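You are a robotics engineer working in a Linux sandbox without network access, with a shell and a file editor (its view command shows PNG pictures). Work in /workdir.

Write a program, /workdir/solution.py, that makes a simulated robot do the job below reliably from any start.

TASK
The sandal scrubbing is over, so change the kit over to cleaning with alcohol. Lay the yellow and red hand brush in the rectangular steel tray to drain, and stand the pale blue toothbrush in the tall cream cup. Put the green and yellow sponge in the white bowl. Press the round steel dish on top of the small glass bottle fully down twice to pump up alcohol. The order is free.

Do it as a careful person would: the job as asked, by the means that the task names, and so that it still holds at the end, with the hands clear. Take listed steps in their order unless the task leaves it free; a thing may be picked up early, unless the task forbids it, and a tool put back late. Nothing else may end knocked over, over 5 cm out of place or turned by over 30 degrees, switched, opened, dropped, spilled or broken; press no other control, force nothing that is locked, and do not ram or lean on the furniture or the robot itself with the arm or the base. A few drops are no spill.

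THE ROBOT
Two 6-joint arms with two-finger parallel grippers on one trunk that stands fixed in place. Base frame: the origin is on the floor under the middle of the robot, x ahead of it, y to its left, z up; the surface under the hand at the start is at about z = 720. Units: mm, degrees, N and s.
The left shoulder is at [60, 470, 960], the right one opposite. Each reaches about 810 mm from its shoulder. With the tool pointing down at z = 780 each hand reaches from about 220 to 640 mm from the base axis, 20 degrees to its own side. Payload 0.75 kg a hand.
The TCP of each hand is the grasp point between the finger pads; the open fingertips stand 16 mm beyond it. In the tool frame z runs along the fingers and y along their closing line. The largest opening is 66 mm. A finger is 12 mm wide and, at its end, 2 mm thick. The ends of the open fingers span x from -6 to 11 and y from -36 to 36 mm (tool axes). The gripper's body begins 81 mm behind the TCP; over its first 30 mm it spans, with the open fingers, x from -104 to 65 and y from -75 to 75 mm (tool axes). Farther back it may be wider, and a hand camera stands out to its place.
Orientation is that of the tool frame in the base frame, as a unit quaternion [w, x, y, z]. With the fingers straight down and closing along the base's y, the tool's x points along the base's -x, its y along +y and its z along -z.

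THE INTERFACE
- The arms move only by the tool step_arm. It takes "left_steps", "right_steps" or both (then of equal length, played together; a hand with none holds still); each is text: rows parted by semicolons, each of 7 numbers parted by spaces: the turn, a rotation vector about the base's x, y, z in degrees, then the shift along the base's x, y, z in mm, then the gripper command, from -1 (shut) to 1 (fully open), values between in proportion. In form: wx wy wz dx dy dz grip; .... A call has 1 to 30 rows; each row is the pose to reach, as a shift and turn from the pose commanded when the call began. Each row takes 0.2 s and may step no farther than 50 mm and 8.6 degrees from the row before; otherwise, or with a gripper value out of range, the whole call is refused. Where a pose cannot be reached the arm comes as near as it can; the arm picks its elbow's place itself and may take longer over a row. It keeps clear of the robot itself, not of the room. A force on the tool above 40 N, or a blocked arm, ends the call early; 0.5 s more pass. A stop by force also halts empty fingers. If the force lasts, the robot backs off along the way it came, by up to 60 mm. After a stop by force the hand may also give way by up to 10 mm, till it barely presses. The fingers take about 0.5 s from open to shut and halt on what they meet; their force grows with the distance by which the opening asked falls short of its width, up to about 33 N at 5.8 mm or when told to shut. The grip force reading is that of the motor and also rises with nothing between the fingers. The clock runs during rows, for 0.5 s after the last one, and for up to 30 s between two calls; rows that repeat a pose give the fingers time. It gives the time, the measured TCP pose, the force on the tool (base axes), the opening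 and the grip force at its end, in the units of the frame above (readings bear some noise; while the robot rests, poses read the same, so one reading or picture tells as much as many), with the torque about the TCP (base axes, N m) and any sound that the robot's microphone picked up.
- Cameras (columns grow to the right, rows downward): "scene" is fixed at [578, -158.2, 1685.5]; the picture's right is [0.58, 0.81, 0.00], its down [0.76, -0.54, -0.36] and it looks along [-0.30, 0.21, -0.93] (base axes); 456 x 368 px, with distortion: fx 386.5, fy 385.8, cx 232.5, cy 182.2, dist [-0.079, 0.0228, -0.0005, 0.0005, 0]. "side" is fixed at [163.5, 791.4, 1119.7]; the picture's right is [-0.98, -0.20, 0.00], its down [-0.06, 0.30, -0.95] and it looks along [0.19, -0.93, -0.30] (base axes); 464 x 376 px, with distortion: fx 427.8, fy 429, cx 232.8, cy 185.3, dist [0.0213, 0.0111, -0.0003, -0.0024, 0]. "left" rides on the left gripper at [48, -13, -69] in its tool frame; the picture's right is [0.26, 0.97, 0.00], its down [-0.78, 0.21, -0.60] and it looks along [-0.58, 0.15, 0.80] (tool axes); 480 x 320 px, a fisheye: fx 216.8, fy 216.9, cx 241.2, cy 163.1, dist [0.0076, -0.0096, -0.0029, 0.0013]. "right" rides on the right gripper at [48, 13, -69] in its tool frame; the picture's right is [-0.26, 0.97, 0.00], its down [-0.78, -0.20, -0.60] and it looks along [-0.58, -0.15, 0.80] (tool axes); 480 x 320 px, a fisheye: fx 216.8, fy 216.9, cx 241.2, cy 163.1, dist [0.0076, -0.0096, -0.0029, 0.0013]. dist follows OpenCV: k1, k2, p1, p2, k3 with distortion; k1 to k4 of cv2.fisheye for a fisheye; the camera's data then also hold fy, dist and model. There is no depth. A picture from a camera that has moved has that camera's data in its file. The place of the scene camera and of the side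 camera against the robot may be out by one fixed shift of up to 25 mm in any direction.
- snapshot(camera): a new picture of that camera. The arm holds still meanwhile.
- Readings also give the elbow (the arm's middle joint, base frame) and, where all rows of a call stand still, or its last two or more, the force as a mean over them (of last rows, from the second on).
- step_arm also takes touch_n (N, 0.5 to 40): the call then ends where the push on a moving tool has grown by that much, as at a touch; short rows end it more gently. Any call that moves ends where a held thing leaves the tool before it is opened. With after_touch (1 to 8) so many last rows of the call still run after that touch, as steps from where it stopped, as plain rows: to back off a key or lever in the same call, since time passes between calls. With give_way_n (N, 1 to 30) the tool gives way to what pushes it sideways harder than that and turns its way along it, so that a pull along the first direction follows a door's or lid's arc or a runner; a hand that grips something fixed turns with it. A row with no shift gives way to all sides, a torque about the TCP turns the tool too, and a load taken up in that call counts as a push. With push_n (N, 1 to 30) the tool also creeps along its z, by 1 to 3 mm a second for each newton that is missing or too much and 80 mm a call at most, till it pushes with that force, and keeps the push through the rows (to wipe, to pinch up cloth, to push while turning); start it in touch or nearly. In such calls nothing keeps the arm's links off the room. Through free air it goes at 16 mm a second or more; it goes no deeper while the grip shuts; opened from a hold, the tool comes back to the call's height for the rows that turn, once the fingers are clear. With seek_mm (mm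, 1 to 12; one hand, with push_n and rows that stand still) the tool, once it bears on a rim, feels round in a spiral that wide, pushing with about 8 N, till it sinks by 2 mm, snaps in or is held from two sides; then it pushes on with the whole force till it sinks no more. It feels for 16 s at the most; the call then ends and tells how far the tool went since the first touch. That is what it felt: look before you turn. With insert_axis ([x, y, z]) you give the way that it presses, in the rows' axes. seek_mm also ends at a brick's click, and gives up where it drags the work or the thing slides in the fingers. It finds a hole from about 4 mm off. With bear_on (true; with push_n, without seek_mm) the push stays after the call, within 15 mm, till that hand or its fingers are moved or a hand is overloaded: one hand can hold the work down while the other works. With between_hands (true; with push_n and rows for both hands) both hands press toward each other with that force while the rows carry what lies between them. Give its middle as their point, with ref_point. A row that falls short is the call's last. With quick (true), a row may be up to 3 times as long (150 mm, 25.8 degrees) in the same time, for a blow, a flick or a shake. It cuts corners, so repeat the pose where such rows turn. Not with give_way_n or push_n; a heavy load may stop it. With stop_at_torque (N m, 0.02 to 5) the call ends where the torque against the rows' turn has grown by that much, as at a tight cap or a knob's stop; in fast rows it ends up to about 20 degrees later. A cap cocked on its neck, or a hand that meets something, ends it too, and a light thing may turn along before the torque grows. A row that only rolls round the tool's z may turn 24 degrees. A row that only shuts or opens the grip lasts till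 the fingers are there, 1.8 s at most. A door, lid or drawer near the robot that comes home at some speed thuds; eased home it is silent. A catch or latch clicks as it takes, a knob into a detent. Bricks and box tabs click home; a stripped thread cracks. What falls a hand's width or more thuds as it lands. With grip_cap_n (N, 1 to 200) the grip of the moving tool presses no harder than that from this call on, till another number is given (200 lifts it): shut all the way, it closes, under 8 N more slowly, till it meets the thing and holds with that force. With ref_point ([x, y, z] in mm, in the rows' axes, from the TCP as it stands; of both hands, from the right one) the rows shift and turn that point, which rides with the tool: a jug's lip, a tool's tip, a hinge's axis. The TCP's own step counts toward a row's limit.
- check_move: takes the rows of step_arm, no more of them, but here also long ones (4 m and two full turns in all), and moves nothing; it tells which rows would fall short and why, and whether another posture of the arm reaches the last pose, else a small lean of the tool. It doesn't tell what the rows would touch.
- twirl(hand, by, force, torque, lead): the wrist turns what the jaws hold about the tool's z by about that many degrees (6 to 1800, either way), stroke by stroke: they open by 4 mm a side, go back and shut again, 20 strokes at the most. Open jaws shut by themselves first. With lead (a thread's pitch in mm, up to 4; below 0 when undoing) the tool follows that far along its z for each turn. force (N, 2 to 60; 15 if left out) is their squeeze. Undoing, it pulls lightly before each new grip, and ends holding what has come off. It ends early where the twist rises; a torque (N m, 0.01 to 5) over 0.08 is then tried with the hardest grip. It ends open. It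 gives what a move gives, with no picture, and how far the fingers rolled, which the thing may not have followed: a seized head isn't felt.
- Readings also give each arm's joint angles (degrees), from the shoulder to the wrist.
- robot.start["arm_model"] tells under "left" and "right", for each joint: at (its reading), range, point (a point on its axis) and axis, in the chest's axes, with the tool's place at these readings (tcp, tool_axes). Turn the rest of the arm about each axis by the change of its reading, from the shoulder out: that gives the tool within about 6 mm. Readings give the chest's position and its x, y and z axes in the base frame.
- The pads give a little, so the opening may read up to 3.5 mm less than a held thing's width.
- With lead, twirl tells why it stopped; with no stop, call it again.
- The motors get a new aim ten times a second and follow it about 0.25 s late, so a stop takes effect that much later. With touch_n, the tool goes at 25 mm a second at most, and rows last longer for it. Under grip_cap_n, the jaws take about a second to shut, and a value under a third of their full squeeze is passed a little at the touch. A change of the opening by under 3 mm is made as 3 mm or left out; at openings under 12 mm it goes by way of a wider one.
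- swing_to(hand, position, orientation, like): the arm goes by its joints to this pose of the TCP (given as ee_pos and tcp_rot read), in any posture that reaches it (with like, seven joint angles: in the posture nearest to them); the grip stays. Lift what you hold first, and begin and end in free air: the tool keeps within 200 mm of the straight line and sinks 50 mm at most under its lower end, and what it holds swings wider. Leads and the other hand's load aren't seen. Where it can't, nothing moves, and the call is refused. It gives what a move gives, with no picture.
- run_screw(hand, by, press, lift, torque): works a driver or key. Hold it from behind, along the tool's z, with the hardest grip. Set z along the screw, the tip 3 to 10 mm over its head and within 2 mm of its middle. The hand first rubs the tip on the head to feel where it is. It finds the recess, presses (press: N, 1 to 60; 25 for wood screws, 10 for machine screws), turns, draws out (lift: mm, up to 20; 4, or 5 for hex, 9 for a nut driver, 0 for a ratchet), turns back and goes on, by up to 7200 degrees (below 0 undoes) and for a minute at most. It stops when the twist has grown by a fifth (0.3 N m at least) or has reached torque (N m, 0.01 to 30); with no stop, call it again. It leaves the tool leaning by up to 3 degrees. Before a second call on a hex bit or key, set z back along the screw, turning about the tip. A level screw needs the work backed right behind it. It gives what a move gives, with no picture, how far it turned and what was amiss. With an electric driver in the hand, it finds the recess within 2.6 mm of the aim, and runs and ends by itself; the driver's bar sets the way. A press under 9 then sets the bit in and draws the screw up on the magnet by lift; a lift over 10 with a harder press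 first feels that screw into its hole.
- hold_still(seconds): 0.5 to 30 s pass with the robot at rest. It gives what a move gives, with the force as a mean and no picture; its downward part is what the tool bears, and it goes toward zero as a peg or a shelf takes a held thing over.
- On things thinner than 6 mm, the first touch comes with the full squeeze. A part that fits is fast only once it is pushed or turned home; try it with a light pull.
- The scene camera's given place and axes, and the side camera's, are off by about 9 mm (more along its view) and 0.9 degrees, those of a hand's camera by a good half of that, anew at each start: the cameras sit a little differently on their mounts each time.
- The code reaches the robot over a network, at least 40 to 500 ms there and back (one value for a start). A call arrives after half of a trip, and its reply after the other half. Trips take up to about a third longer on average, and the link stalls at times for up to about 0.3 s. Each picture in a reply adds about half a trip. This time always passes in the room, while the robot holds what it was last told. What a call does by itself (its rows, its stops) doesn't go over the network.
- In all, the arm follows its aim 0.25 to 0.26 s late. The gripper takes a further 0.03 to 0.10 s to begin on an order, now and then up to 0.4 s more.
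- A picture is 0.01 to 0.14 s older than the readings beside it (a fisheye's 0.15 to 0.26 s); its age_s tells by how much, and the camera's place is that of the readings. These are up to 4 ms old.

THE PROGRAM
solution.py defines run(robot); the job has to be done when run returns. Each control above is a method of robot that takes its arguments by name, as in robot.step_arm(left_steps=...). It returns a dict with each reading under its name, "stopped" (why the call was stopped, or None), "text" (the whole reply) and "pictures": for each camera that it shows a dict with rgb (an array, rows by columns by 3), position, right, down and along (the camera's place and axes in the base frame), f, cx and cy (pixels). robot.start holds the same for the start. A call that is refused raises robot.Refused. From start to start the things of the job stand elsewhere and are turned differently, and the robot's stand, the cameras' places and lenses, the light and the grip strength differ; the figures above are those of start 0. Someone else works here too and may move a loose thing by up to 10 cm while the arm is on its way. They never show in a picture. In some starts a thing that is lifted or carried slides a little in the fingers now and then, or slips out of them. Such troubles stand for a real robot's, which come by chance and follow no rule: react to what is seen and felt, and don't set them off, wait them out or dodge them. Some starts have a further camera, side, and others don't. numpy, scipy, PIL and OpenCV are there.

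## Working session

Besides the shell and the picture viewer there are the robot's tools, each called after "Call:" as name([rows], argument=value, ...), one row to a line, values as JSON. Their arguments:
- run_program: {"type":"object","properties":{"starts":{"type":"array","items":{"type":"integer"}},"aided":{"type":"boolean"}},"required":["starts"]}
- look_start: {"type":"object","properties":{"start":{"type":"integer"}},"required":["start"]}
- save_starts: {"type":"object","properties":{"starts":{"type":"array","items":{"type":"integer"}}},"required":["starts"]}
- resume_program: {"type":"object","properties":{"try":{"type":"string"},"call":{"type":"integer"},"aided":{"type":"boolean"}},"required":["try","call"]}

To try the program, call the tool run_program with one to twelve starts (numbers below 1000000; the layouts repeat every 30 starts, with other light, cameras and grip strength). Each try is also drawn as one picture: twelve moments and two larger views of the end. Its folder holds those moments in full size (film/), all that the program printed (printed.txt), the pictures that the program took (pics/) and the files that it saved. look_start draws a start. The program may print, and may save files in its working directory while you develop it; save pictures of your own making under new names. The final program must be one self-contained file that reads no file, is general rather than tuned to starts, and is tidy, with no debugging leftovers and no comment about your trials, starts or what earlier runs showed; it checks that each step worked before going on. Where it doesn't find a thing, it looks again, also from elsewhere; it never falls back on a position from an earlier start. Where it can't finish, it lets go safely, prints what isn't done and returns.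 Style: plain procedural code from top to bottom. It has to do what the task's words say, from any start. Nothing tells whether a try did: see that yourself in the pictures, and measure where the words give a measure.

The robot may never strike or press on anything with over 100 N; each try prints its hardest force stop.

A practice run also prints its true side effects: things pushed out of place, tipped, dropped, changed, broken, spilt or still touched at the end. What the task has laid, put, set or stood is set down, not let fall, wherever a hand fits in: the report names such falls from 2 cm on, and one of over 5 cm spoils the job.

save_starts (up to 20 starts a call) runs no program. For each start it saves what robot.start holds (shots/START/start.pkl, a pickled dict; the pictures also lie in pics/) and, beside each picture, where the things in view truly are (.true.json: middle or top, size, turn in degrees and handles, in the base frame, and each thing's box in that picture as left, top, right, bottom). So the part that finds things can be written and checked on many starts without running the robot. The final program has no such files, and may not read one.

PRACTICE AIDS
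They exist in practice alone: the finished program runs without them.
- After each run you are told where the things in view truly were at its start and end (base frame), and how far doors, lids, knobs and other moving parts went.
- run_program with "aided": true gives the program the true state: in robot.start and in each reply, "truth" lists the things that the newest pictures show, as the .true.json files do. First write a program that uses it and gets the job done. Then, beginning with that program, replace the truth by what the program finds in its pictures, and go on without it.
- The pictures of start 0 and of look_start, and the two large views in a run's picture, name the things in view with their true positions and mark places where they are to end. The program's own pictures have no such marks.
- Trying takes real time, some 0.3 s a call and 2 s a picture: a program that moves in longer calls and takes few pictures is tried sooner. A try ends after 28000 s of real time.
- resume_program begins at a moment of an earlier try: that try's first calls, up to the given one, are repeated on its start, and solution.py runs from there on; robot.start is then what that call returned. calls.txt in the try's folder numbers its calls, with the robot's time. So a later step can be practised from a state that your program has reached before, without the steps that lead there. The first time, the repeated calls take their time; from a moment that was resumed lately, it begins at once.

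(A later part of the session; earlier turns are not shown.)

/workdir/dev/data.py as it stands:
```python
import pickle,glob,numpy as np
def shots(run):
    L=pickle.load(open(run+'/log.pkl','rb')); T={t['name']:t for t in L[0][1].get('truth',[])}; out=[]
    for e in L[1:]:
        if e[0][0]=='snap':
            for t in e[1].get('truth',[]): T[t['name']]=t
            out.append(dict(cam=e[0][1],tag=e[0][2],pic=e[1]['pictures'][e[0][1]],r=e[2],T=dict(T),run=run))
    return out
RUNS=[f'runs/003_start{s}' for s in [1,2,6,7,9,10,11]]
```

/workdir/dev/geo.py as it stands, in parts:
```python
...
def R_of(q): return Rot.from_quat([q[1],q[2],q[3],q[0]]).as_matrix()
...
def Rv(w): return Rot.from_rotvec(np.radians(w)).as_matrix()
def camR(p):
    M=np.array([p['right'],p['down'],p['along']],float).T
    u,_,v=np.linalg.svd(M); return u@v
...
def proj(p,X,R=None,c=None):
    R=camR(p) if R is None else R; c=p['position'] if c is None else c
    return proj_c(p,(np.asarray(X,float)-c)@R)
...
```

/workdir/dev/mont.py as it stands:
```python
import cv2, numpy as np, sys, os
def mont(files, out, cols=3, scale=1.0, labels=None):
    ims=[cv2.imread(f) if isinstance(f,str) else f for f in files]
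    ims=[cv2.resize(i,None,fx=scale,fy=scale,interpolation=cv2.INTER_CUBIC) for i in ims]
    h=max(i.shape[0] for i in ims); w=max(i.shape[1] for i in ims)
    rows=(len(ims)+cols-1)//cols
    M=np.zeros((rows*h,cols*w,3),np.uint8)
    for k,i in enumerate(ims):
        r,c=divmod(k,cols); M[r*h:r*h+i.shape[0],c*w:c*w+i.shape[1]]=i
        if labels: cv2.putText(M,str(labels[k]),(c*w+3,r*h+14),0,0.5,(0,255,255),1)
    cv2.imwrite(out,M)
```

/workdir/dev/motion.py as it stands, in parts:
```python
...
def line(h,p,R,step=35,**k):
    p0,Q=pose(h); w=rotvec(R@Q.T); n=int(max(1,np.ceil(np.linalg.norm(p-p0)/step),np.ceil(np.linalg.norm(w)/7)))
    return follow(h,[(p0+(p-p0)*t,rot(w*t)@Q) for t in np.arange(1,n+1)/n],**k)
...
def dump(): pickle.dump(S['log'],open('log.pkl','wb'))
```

View /workdir/view/a.png

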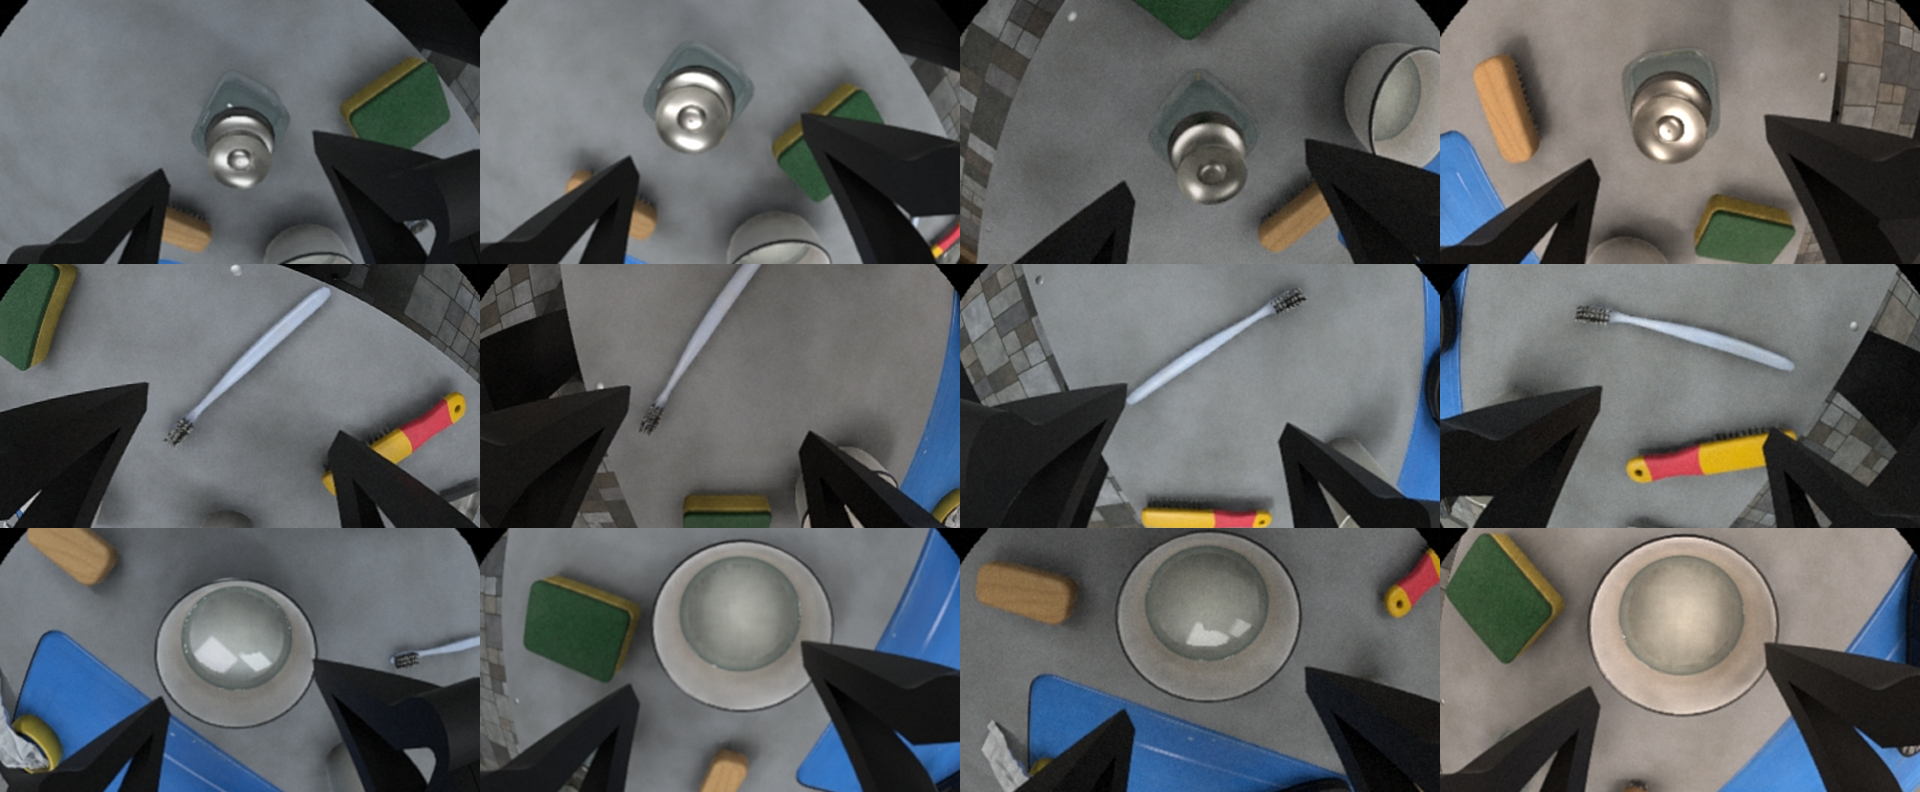

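```bash
cd /workdir; cat > dev/fing.py <<'E'
import sys; sys.path.insert(0,'dev')
from geo import *
from data import *
from mont import *
from scipy.ndimage import map_coordinates, gaussian_filter
def mount(p,r,h):
    Rt=R_of(r[h+'_tcp_rot']); return Rt.T@(p['position']-np.array(r[h+'_ee_pos'])), Rt.T@camR(p)
D=[]
for s in range(20):
    d=pickle.load(open(f'shots/{s}/start.pkl','rb'))
    for h in ('left','right'):
        p=d['pictures'][h]; g=p['rgb'].astype(float).max(2)
        run=f'runs/003_start{s}'
        if run in RUNS: g=np.max([gaussian_filter(x['pic']['rgb'].astype(float).max(2),0.5) for x in shots(run) if x['cam']==h],0); g=np.minimum(g,130)
        D.append((s,h,p,g,*mount(p,d,h)))
if __name__=='__main__':
    for d in D[:6]: print(d[0],d[1],d[4],d[5][:,2])
    # G: near finger A(x,y,z) B C D ; far finger ; y offsets are outward from the pad
    G0=np.array([[7,0,16],[-5,0,16],[-14,0,-20],[18,10,-15], [7,2,16],[-5,0,16],[-14,0,-20],[18,10,-15.]])
    def pts(G,h):
        sg=-1 if h=='left' else 1; P=[];T=[]
        for k,s in ((0,sg),(4,-sg)):
            A,B,C,Dd=[np.array([g[0],s*(33+g[1]),g[2]]) for g in G[k:k+4]]
            for a,b,n in ((Dd,A,12),(A,B,5),(B,C,12)):
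                t=np.linspace(0.15,0.85,n)[:,None] if n==5 else np.linspace(0.05,0.95,n)[:,None]
                P.append(a+(b-a)*t); T.append(np.tile((b-a)/np.linalg.norm(b-a)*s,(n,1)))
        return np.vstack(P),np.vstack(T)
    def uvn(d,G,m):
        P,T=pts(G,d[1]); R=d[5]@Rv(m[3:]); c=d[4]+m[:3]
        uv=proj(d[2],P,R,c); t=proj(d[2],P+T*.2,R,c)-uv; t/=np.linalg.norm(t,axis=1)[:,None]
        return uv,np.c_[-t[:,1],t[:,0]]
    def samp(g,uv): return map_coordinates(g,[uv[...,1],uv[...,0]],order=1,mode='nearest')
    def search(d,uv,n,w):
        o=np.arange(-w,w+.01,.5); X=uv[:,None]+n[:,None]*o[None,:,None]
        a=samp(d[3],X-n[:,None]*1.); b=samp(d[3],X+n[:,None]*1.)
        sc=(b-a)*(samp(d[3],X-n[:,None]*3)<62); k=sc.argmax(1); k=np.clip(k,1,len(o)-2); i=np.arange(len(k))
        y0,y1,y2=sc[i,k-1],sc[i,k],sc[i,k+1]; off=o[k]+.5*np.clip(.5*(y0-y2)/(y0-2*y1+y2-1e-9),-1,1)
        return uv+n*off[:,None],y1>18
    G=G0.copy(); Ms=np.zeros((len(D),6))
    for it,w in enumerate([22,16,10,6,4,3,3,2.5]):
        obs=[]
        for i,d in enumerate(D):
            uv,n=uvn(d,G,Ms[i]); obs.append((*search(d,uv,n,w),n))
        def res_i(G,m,i):
            uv,_=uvn(D[i],G,m); X,ok,n=obs[i]; return ((uv-X)*n).sum(1)*ok
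        for inner in range(3):
            J=[];r=[]; N=24+6*len(D)
            for i in range(len(D)):
                r0=res_i(G,Ms[i],i); Ji=np.zeros((len(r0),N))
                for k in range(24):
                    g=G.copy(); g.flat[k]+=.01; Ji[:,k]=(res_i(g,Ms[i],i)-r0)/.01
                for k in range(6):
                    m=Ms[i].copy(); m[k]+=.01; Ji[:,24+6*i+k]=(res_i(G,m,i)-r0)/.01
                wt=1/np.sqrt(1+(r0/(w/6))**2)/0.8
                J.append(Ji*wt[:,None]); r.append(r0*wt)
            sg=np.r_[np.array([[4,1,2],[4,.1,2],[10,.1,.5],[10,10,.5]]*2).ravel(),np.tile([3,3,3,.35,.35,.35],len(D))]
            J.append(np.diag(1/sg)); r.append(np.r_[(G-G0).ravel(),Ms.ravel()]/sg)
            J=np.vstack(J); r=np.concatenate(r); dx=-np.linalg.solve(J.T@J,J.T@r)
            G+=dx[:24].reshape(8,3); Ms+=dx[24:].reshape(-1,6)
        R=np.array([res_i(G,Ms[i],i) for i in range(len(D))]); print(w,np.median(abs(R[R!=0])).round(2),R.std().round(2))
    print(G); print(Ms.mean(0),Ms.std(0)); print(Ms[:8]); 
    pickle.dump((G,{(d[0],d[1]):m for d,m in zip(D,Ms)}),open('dev/fing.pkl','wb'))
    ims=[]
    for i,d in enumerate(D[:16]):
        im=cv2.resize(np.dstack([np.clip(d[3]*1.6,0,255)]*3).astype(np.uint8),None,fx=2,fy=2)
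        for u in uvn(d,G,Ms[i])[0]: cv2.circle(im,tuple((u*2+.5).round().astype(int)),1,(0,0,255),-1)
        ims.append(im[160:460,180:800])
    mont(ims,'view/a.png',4,.75)
E
time python3 dev/fing.py
```

```text
0 left [ 47.35 -13.21 -68.66] [-0.58  0.15  0.8 ]
0 right [ 47.62  12.4  -70.14] [-0.58 -0.15  0.8 ]
1 left [ 47.05 -13.72 -68.17] [-0.58  0.15  0.8 ]
1 right [ 47.32  12.34 -69.92] [-0.58 -0.15  0.8 ]
2 left [ 48.49 -12.05 -68.51] [-0.58  0.15  0.8 ]
2 right [ 48.14  13.23 -70.22] [-0.58 -0.16  0.8 ]
22 0.31 3.08
16 0.16 1.31
10 0.14 0.85
6 0.14 0.43
4 0.14 0.35
3 0.14 0.3
3 0.14 0.31
2.5 0.13 0.3
[[ 10.28  -0.75  13.31]
 [ -1.56  -0.09  16.44]
 [ -5.53   0.09 -19.98]
 [ 15.85  11.58 -15.  ]
 [  9.09  -0.08  15.54]
 [ -1.06  -0.02  15.71]
 [ -8.76   0.02 -20.  ]
 [ 15.68  11.55 -15.  ]]
[-0.2  -0.13  0.15 -0.    0.01 -0.02] [4.02 2.56 4.91 0.15 0.17 0.26]
[[ 3.25 -1.05 -8.76 -0.04  0.01  0.36]
 [ 1.19 -1.31  5.32 -0.06  0.1  -0.29]
 [-5.13  2.68  8.73 -0.24  0.   -0.17]
 [ 5.3   2.56 -8.88  0.27 -0.03  0.45]
 [-3.45  2.02  3.15 -0.03  0.11 -0.44]
 [-4.67 -0.24  0.45 -0.22  0.19 -0.11]
 [ 0.7   3.63 -1.47 -0.06  0.25  0.2 ]
 [ 3.44  2.63 -0.24  0.02  0.1  -0.3 ]]
real	0m7.913s
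user	0m9.851s
sys	0m0.285s
```

View /workdir/view/a.png

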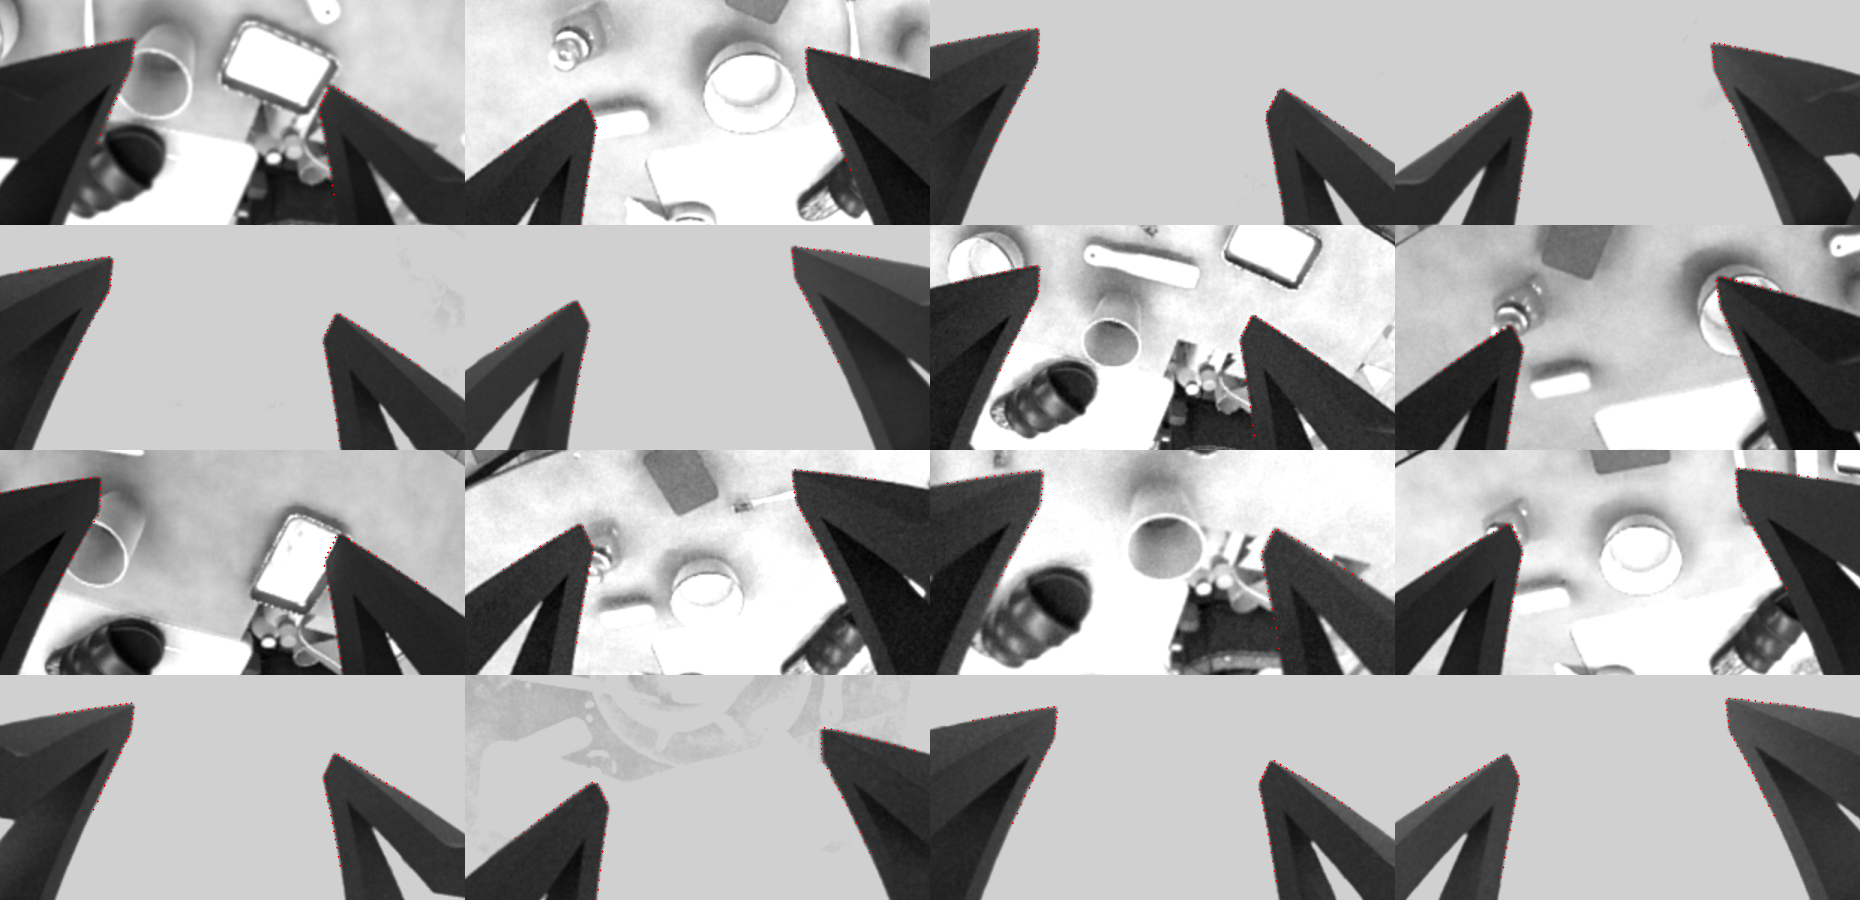

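```bash
cd /workdir; cat > dev/truefit.py <<'E'
import sys; sys.path.insert(0,'dev')
from geo import *
from data import *
from mont import *
from scipy.ndimage import map_coordinates, gaussian_filter
G,MS=pickle.load(open('dev/fing.pkl','rb'))
NM={'yellow hand brush':'brush','steel dish for used swabs':'tray','pale blue toothbrush':'tooth','cream brush cup':'cup','sponge':'sponge','white bowl':'bowl','steel pump dish':'pump'}
def tpose(t):
    if 'corners' in t:
        c=np.array(t['corners'])[:,:2]; e=[c[1]-c[0]+c[2]-c[3],c[2]-c[1]+c[3]-c[0]]; e=max(e,key=np.linalg.norm)
        return np.r_[c.mean(0),np.degrees(np.arctan2(e[1],e[0]))]
    return np.r_[t['centre'][:2],t.get('yaw',0)]
def rrect(a,b,r,step=5):
    P=[]
    for k,(sx,sy) in enumerate([(1,1),(-1,1),(-1,-1),(1,-1)]):
        for t in np.linspace(0,np.pi/2,8): P.append([sx*(a-r)+r*np.cos(t+k*np.pi/2),sy*(b-r)+r*np.sin(t+k*np.pi/2)])
    return resample(P,step)
def resample(P,step):
    P=np.array([*P,P[0]],float); s=np.r_[0,np.cumsum(np.linalg.norm(np.diff(P,axis=0),axis=1))]
    t=np.arange(0,s[-1],s[-1]/round(s[-1]/step)); f=lambda t:np.c_[np.interp(t%s[-1],s,P[:,0]),np.interp(t%s[-1],s,P[:,1])]
    d=f(t+.5)-f(t-.5); d/=np.linalg.norm(d,axis=1)[:,None]
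    return f(t),np.c_[d[:,1],-d[:,0]]
def circ(r,step=5): a=np.linspace(0,2*np.pi,90)[:-1]; return resample(r*np.c_[np.cos(a),np.sin(a)],step)
def prof(xs,step=5): return resample([(x,-w) for x,w in xs]+[(x,w) for x,w in xs[::-1]],step)
# outline, normal, z when side faces away, z when it faces the camera, channel, kind
MODEL={'sponge':(*rrect(45,30,6),752,745,'green','step'),
 'bowl':(*circ(54),778,778,'lum','valley'),'cup':(*circ(36.5),814,814,'lum','ridge'),
 'tray':(*rrect(65,45,14),738,738,'lum','dark'),
 'brush':(*prof([(-77.5,0),(-75,8),(-66,13),(-55,13),(-35,11),(-20,13),(-8,16),(72,16),(77.5,11)]),742,736,'warm','step'),
 'tooth':(*prof([(-88.5,2),(-84,4.5),(-30,6),(10,5),(45,2.5),(58,3)]),726,724,'blue','step'),
 'pump':(*circ(16,3),819,819,'lum','any')}
def channels(p):
    rgb=p['rgb'].astype(np.float32); a=rgb[::3,::3].reshape(-1,3); m=a.mean(1); ok=(m>65)&(np.ptp(a,axis=1)<.25*m)
    w=rgb/np.median(a[ok],0); r,g,b=[w[...,i] for i in range(3)]
    return dict(w=w,lum=w.mean(2),green=np.minimum(g-r,g-b)*2,warm=(r-b)*.6,blue=(b-r)*1.5+.3*w.mean(2))
def samp(g,uv): return map_coordinates(g,[uv[...,1],uv[...,0]],order=1,mode='nearest')
def fmask(run,h):
    g=np.max([gaussian_filter(x['pic']['rgb'].astype(float).max(2),0.5) for x in shots(run) if x['cam']==h],0)
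    m=(g<85).astype(np.uint8); m[:2]=1; m[-2:]=1; m[:,:2]=1; m[:,-2:]=1
    return cv2.distanceTransform(1-m,cv2.DIST_L2,3)
def campose(s,e):
    h=s['cam']; r=s['r']; p=s['pic']; m=MS[(int(s['run'].split('start')[1]),h)]
    Rt=R_of(r[h+'_tcp_rot']); t=np.array(r[h+'_ee_pos']); c=Rt.T@(p['position']-t)+m[:3]; Rc=Rt.T@camR(p)@Rv(m[3:])
    Rt=Rv(e[3:])@Rt; return Rt@Rc,t+e[:3]+Rt@c
def world(n,q,c,sh=np.zeros(3)):
    P,N,z0,z1=MODEL[n][:4]; A=Rv([0,0,q[2]])[:2,:2]; P=(P+N*sh[0])@A.T+q[:2]; N=N@A.T
    z=np.where(((c[:2]-P)*N).sum(1)>0,z1+sh[2],z0+sh[1])
    return np.c_[P,z],np.c_[-N[:,1],N[:,0],0*z]
def uvn(s,n,q,e,sh=np.zeros(3)):
    R,c=campose(s,e); P,T=world(n,q,c,sh); uv=proj(s['pic'],P,R,c); t=proj(s['pic'],P+T*.2,R,c)-uv; t/=np.linalg.norm(t,axis=1)[:,None]
    return uv,np.c_[t[:,1],-t[:,0]]*-1,np.linalg.norm(P-c,axis=1)
def search(ch,kind,uv,n,w):
    o=np.arange(-w,w+.01,.5); X=uv[:,None]+n[:,None]*o[None,:,None]; n=n[:,None]
    if kind in('ridge','valley'):
        a,b,c=samp(ch,X-2*n),samp(ch,X),samp(ch,X+2*n); sc=np.minimum(b-a,b-c) if kind=='ridge' else np.minimum(a-b,c-b)
    else:
        sc=samp(ch,X-n)-samp(ch,X+n); sc=abs(sc) if kind=='any' else -sc if kind=='dark' else sc
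    k=np.clip((sc*(1-.3*(o/w)**2)).argmax(1),1,len(o)-2); i=np.arange(len(k))
    y0,y1,y2=sc[i,k-1],sc[i,k],sc[i,k+1]; off=o[k]+.5*np.clip(.5*(y0-y2)/(y0-2*y1+y2-1e-9),-1,1)
    return uv+n[:,0]*off[:,None],y1>.06
def observe(s,e,w,names,SH):
    O=[]
    for n in names:
        q=s['Q'][n]; uv,nn,d=uvn(s,n,q,e,SH[n]); vis=(samp(s['free'],uv)>4)&(d<480)
        if n=='tooth': vis&=MODEL[n][0][:,0]<52
        if vis.sum()<10: continue
        X,ok=search(s['ch'][MODEL[n][4]],MODEL[n][5],uv,nn,w); O.append((n,X,nn,ok&vis))
    return O
def resid(s,e,O,SH,Q=None): return np.concatenate([(((uvn(s,n,(Q or s['Q'])[n],e,SH[n])[0]-X)*nn).sum(1))[ok] for n,X,nn,ok in O]+[np.zeros(0)])
def fitpic(s,e,SH,ws=(25,18,12,8,5,3,3)):
    e0=e.copy(); sg=np.array([10,10,10,4,4,4.])
    for w in ws:
        O=observe(s,e,w,['sponge','brush','bowl','tooth','cup'] if w>10 else ['sponge','brush','bowl','tooth','cup','tray'],SH)
        for k in range(2):
            r=resid(s,e,O,SH)
            J=np.array([(resid(s,e+d,O,SH)-r)/.01 for d in np.eye(6)*.01]).T; wt=1/(1+(r/(w/4))**2)/4
            H=J.T@(J*wt[:,None])+np.diag(1/sg**2); e=e-np.linalg.solve(H,J.T@(r*wt)+(e-e0)/sg**2)
    return e,np.sqrt(np.diag(np.linalg.inv(H))),r,O
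def load(runs=RUNS):
    A=[]
    for run in runs:
        F={h:fmask(run,h) for h in('left','right')}
        for s in shots(run):
            if s['cam']=='scene': continue
            s['free']=F[s['cam']]; s['ch']=channels(s['pic']); s['Q']={NM[k]:tpose(t) for k,t in s['T'].items() if k in NM}; A.append(s)
    return A
if __name__=='__main__':
    SH={n:np.zeros(3) for n in MODEL}; A=load(); E=[]; ims=[]
    for s in A:
        e,sd,r,O=fitpic(s,np.zeros(6),SH); E.append((e,sd,np.median(abs(r)) if len(r) else 9,len(r)))
        if s['run'] in RUNS[:2]: print(s['run'][-2:],s['cam'][0],s['tag'][-6:].ljust(6),e.round(1),sd.max().round(1),E[-1][2].round(2),len(r))
        im=s['pic']['rgb'][...,::-1].copy()
        for n in MODEL:
            for u in uvn(s,n,s['Q'][n],e)[0]: cv2.circle(im,tuple(u.round().astype(int)),0,(255,0,255),-1)
        ims.append(im[:230])
    pickle.dump(E,open('dev/E.pkl','wb')); mont(ims[:22:2]+ims[23:40:2],'view/a.png',4,1)
E
time python3 dev/truefit.py
```

```text
t1 l park   [-8.7 -3.9  4.5 -0.8 -0.2  2.6] 7.4 0.44 87
t1 r park   [-1.2  5.4 -5.3  0.   1.5 -0.2] 9.0 0.16 58
t1 l survey [-7.1  2.1  8.1  0.9  0.2  2.5] 6.7 0.5 165
t1 l survey [ 7.2 10.1  2.1  0.5  1.9  1.6] 5.0 0.22 219
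t1 l  brush [4.8 2.8 2.  1.3 2.4 2.5] 2.6 0.31 189
t1 l  brush [ 1.2  6.2 -0.7  0.5  1.   2.5] 2.8 0.4 129
t1 l  swabs [-1.4 -0.9 10.3  0.5  1.4  2.2] 7.9 0.22 78
t1 l  swabs [-1.8  2.3  6.1  0.2  1.1  2.5] 5.4 0.25 65
t1 l hbrush [ 4.3  5.9 -2.9  0.5  2.9  1.9] 2.3 0.4 182
t1 l hbrush [ 2.8  6.4 -0.6  0.8  2.1  2.4] 0.8 0.33 201
t1 l sh cup [ 3.1  4.8 -2.4  0.9  2.8  1.8] 2.0 0.39 198
t1 l sh cup [ 3.1  3.8 -3.6 -0.3  2.2  2.4] 0.9 0.36 94
t1 r survey [-6.9 -8.4 -1.2 -0.7  0.2 -0.3] 6.7 0.29 97
t1 r survey [  9.1 -15.3   3.3  -0.9   2.3  -0.5] 4.4 0.39 221
t1 r hbrush [ 6.3 -5.   2.7 -1.6  1.6 -0.5] 2.4 0.22 172
t1 r hbrush [ 5.  -4.9  3.4 -1.4  1.2 -0.5] 3.1 0.37 133
t1 r sponge [-6.4 -3.8 -6.2 -1.5 -1.1  0.1] 7.6 0.43 69
t1 r sponge [-2.7 -6.4 -5.5 -0.4 -1.2 -0.2] 3.4 0.52 80
t1 r e bowl [ 2.5 -7.5 -7.   0.   2.8 -0.1] 2.6 0.21 145
t1 r e bowl [ 1.5 -4.5 -1.4 -0.4  2.4 -0.1] 1.0 0.29 141
t1 r p dish [-4.8 -1.3 -3.6 -0.3  1.4 -0.9] 4.4 0.35 126
t1 r p dish [-0.7  0.9  1.2 -1.3  2.  -0.8] 3.0 0.37 102
t2 l park   [-1.1 10.8 10.7  2.7 -1.8 -0.8] 8.2 0.2 72
t2 r park   [ 1.2  5.9 -3.1  1.7  0.9 -2.5] 8.9 0.27 69
t2 l survey [ 7.4  7.1  4.8  3.1 -2.  -0.7] 6.5 0.52 211
t2 l survey [ 8.  -0.2 -0.7  2.2 -2.   0.1] 3.3 0.42 327
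t2 l  brush [ 7.2 -3.6  2.8  1.8 -1.7 -2. ] 2.0 0.44 282
t2 l  brush [ 4.6 -5.8  1.1  1.9 -1.6 -2.5] 1.2 0.63 183
t2 l  swabs [ 8.8 -6.   7.8  3.1 -1.2 -1.8] 7.2 0.52 103
t2 l  swabs [ 3.2 -3.7  3.9  2.4 -0.8 -3. ] 1.0 0.6 183
t2 l hbrush [ 5.3 -5.5 -0.1  1.7 -2.2 -0.9] 2.1 0.44 220
t2 l hbrush [ 2.4 -5.6  1.3  2.2 -2.2 -2.1] 3.1 0.32 120
t2 l sh cup [ 2.  -1.7 -4.   2.2 -2.4 -1.1] 1.7 0.29 217
t2 l sh cup [ 0.5 -2.7 -3.6  2.3 -2.2 -1.9] 0.7 0.32 179
t2 r survey [ 0.3 -0.7 -2.2 -1.5  0.6 -2.9] 9.1 0.15 44
t2 r survey [  4.9 -16.4  -0.3   0.2   1.8  -2.3] 4.7 0.31 230
t2 r hbrush [ 5.3 -9.1  3.9 -0.   2.  -2.7] 2.4 0.47 288
t2 r hbrush [ 2.1 -9.8  3.9  0.2  2.3 -3.4] 2.2 0.49 216
t2 r sponge [-9.3 -2.5 -6.6 -2.1 -0.7 -2.8] 7.3 0.42 80
t2 r sponge [ 1.6 -4.6 -5.1  0.9  2.5 -3.3] 1.1 0.34 247
t2 r e bowl [ 6.4 -6.2 -7.5 -0.5  3.9 -2.9] 2.3 0.33 115
t2 r e bowl [ 3.  -5.7 -3.3 -0.5  2.8 -3. ] 1.9 0.34 117
t2 r p dish [ 2.6  4.5  1.7 -1.   2.7 -3.2] 4.8 0.21 108
t2 r p dish [ 3.7 -0.7  0.4  0.1  3.  -3.3] 2.5 0.3 96
real	0m12.124s
user	0m11.328s
sys	0m0.896s
```

View /workdir/view/a.png

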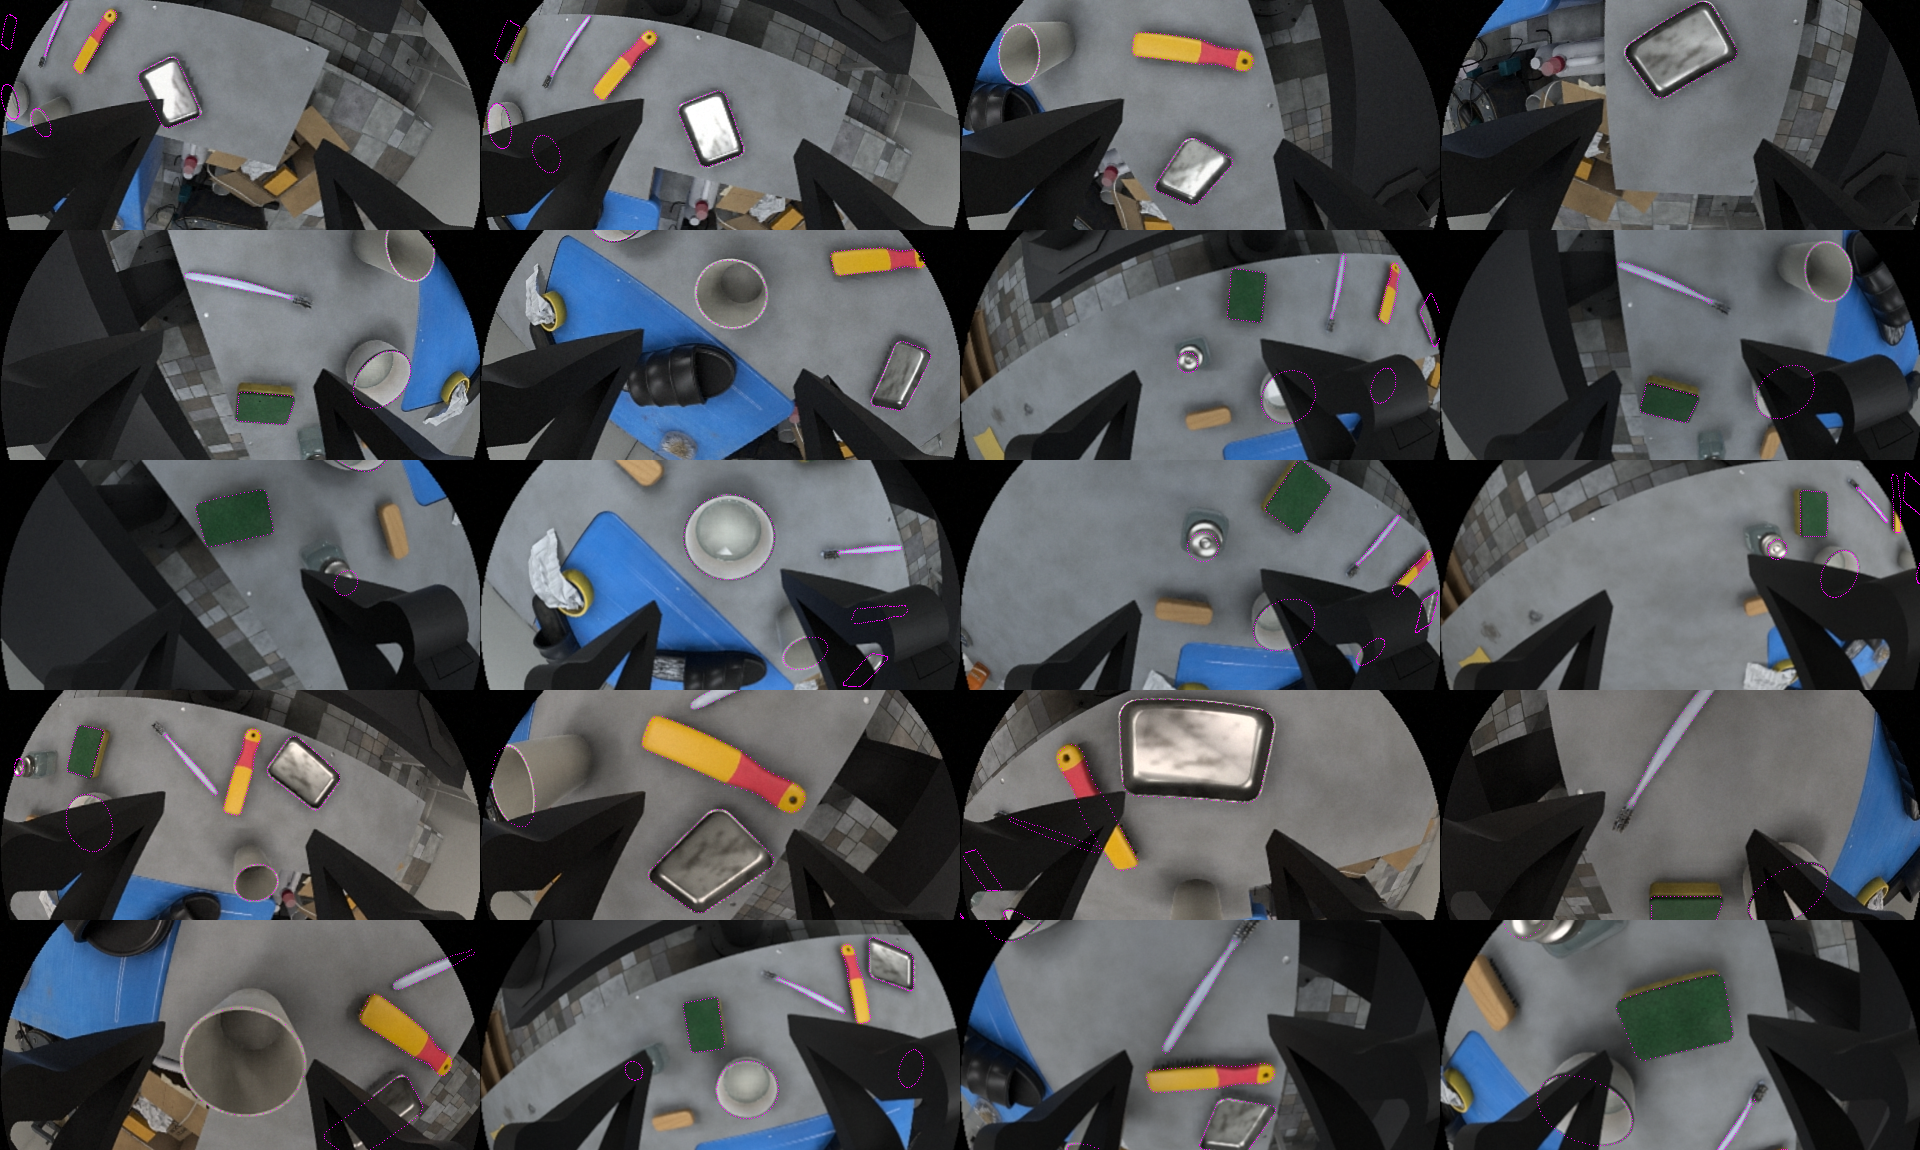

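```bash
cd /workdir; cat > dev/shape.py <<'E'
import sys; sys.path.insert(0,'dev')
from truefit import *
A=load(); E=pickle.load(open('dev/E.pkl','rb'))
keep=[i for i,x in enumerate(E) if x[2]<.7 and x[3]>90 and not (A[i]['run'].endswith('7') and 0)]
SH={n:np.zeros(3) for n in MODEL}; names=list(MODEL); es={i:E[i][0].copy() for i in keep}
# object poses are refined too (truth is rounded)
keys=sorted({(A[i]['run'],n,tuple(A[i]['Q'][n].round(1))) for i in keep for n in names}); dQ=np.zeros((len(keys),3)); kid={k:j for j,k in enumerate(keys)}
NS=3*len(names); NQ=3*len(keys); N=NS+NQ+6*len(keep)
for it,w in enumerate([4,3,2.5,2.5]):
    H=np.zeros((N,N)); g=np.zeros(N); rs={n:[] for n in names}
    for a,i in enumerate(keep):
        s=A[i]; s.setdefault('Q0',dict(s['Q'])); ks={n:kid[(s['run'],n,tuple(s['Q0'][n].round(1)))] for n in names}
        s['Q']={n:s['Q0'][n]+dQ[ks[n]] for n in names}
        for o in observe(s,es[i],w,names,SH):
            n=o[0]; f=lambda d:resid(s,es[i]+d[6:],[o],{n:SH[n]+d[:3]},{n:s['Q'][n]+d[3:6]})
            r=f(np.zeros(12)); 
            if not len(r): continue
            J=np.array([(f(d)-r)/.01 for d in np.eye(12)*.01]).T; wt=1/(1+(r/.6)**2)/2; rs[n]+=list(r)
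            ix=np.r_[3*names.index(n)+np.arange(3),NS+3*ks[n]+np.arange(3),NS+NQ+6*a+np.arange(6)]
            H[np.ix_(ix,ix)]+=J.T@(J*wt[:,None]); g[ix]+=J.T@(r*wt)
    sg=np.r_[np.tile([2,1.5,1.5],len(names)),np.tile([.4,.4,.35],len(keys)),np.tile([10,10,10,4,4,4],len(keep))]
    x=np.r_[np.concatenate([SH[n] for n in names]),dQ.ravel(),np.concatenate([es[i] for i in keep])]
    H+=np.diag(1/sg**2); x=x-np.linalg.solve(H,g+x/sg**2)
    SH={n:x[3*k:3*k+3] for k,n in enumerate(names)}; dQ=x[NS:NS+NQ].reshape(-1,3); es={i:x[NS+NQ+6*a:][:6] for a,i in enumerate(keep)}
C=np.linalg.inv(H)
for n in names: print(n,SH[n],np.median(np.abs(rs[n])).round(2),len(rs[n]))
pickle.dump({i:(es[i],C[NS+NQ+6*a:,NS+NQ+6*a:][:6,:6],A[i]['Q']) for a,i in enumerate(keep)},open('dev/E2.pkl','wb'))
ims=[]
for n,z,(a,b) in [('brush',741,(90,30)),('tooth',726,(100,20)),('sponge',751,(60,42)),('tray',738,(75,55)),('bowl',778,(62,62)),('cup',814,(45,45)),('pump',819,(35,35))]:
    xs,ys=np.meshgrid(np.arange(-a,a,.25),np.arange(-b,b,.25)); st=[]
    for i in keep:
        s=A[i]; q=s['Q'][n]; R,c=campose(s,es[i])
        if np.hypot(*(c[:2]-q[:2]))>.6*(c[2]-z) or c[2]-z>330: continue
        uv=proj(s['pic'],np.c_[np.c_[xs.ravel(),ys.ravel()]@Rv([0,0,q[2]])[:2,:2].T+q[:2],np.full(xs.size,z)],R,c).reshape(*xs.shape,2).astype(np.float32)
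        im=cv2.remap(s['ch']['w'],uv,None,cv2.INTER_CUBIC); im[cv2.remap(s['free'],uv,None,cv2.INTER_LINEAR)<3]=np.nan; st.append(im)
    im=np.clip(np.nan_to_num(np.nanmedian(st,0))*125,0,255).astype(np.uint8)[...,::-1].copy()
    for p in MODEL[n][0]: cv2.circle(im,(int(round((p[0]+a)*4)),int(round((p[1]+b)*4))),1,(255,0,255),-1)
    for x in range(-a//10*10,a,10): cv2.line(im,((x+a)*4,0),((x+a)*4,14 if x%50==0 else 6),(0,0,0),1)
    ims.append(im)
M=np.zeros((940,1900,3),np.uint8)
for im,(x,y) in zip(ims,[(0,0),(0,250),(820,0),(1300,0),(0,440),(520,440),(900,440)]): M[y:y+im.shape[0],x:x+im.shape[1]]=im
cv2.imwrite('view/a.png',M)
E
time python3 dev/shape.py 2>&1 | grep -v Warn
```

```text
sponge [ 1.62 -1.59  0.29] 0.19 3040
bowl [ 0.84  1.55 -0.62] 0.15 3141
cup [0.44 0.25 0.23] 0.15 2659
tray [-1.88 -1.01  0.53] 0.2 3816
brush [-0.3  -1.45  0.32] 0.24 4744
tooth [-0.08 -0.5   0.4 ] 0.23 3887
pump [-0.21 -0.6  -0.32] 0.84 1171
real	0m13.273s
user	0m14.272s
sys	0m1.349s
```

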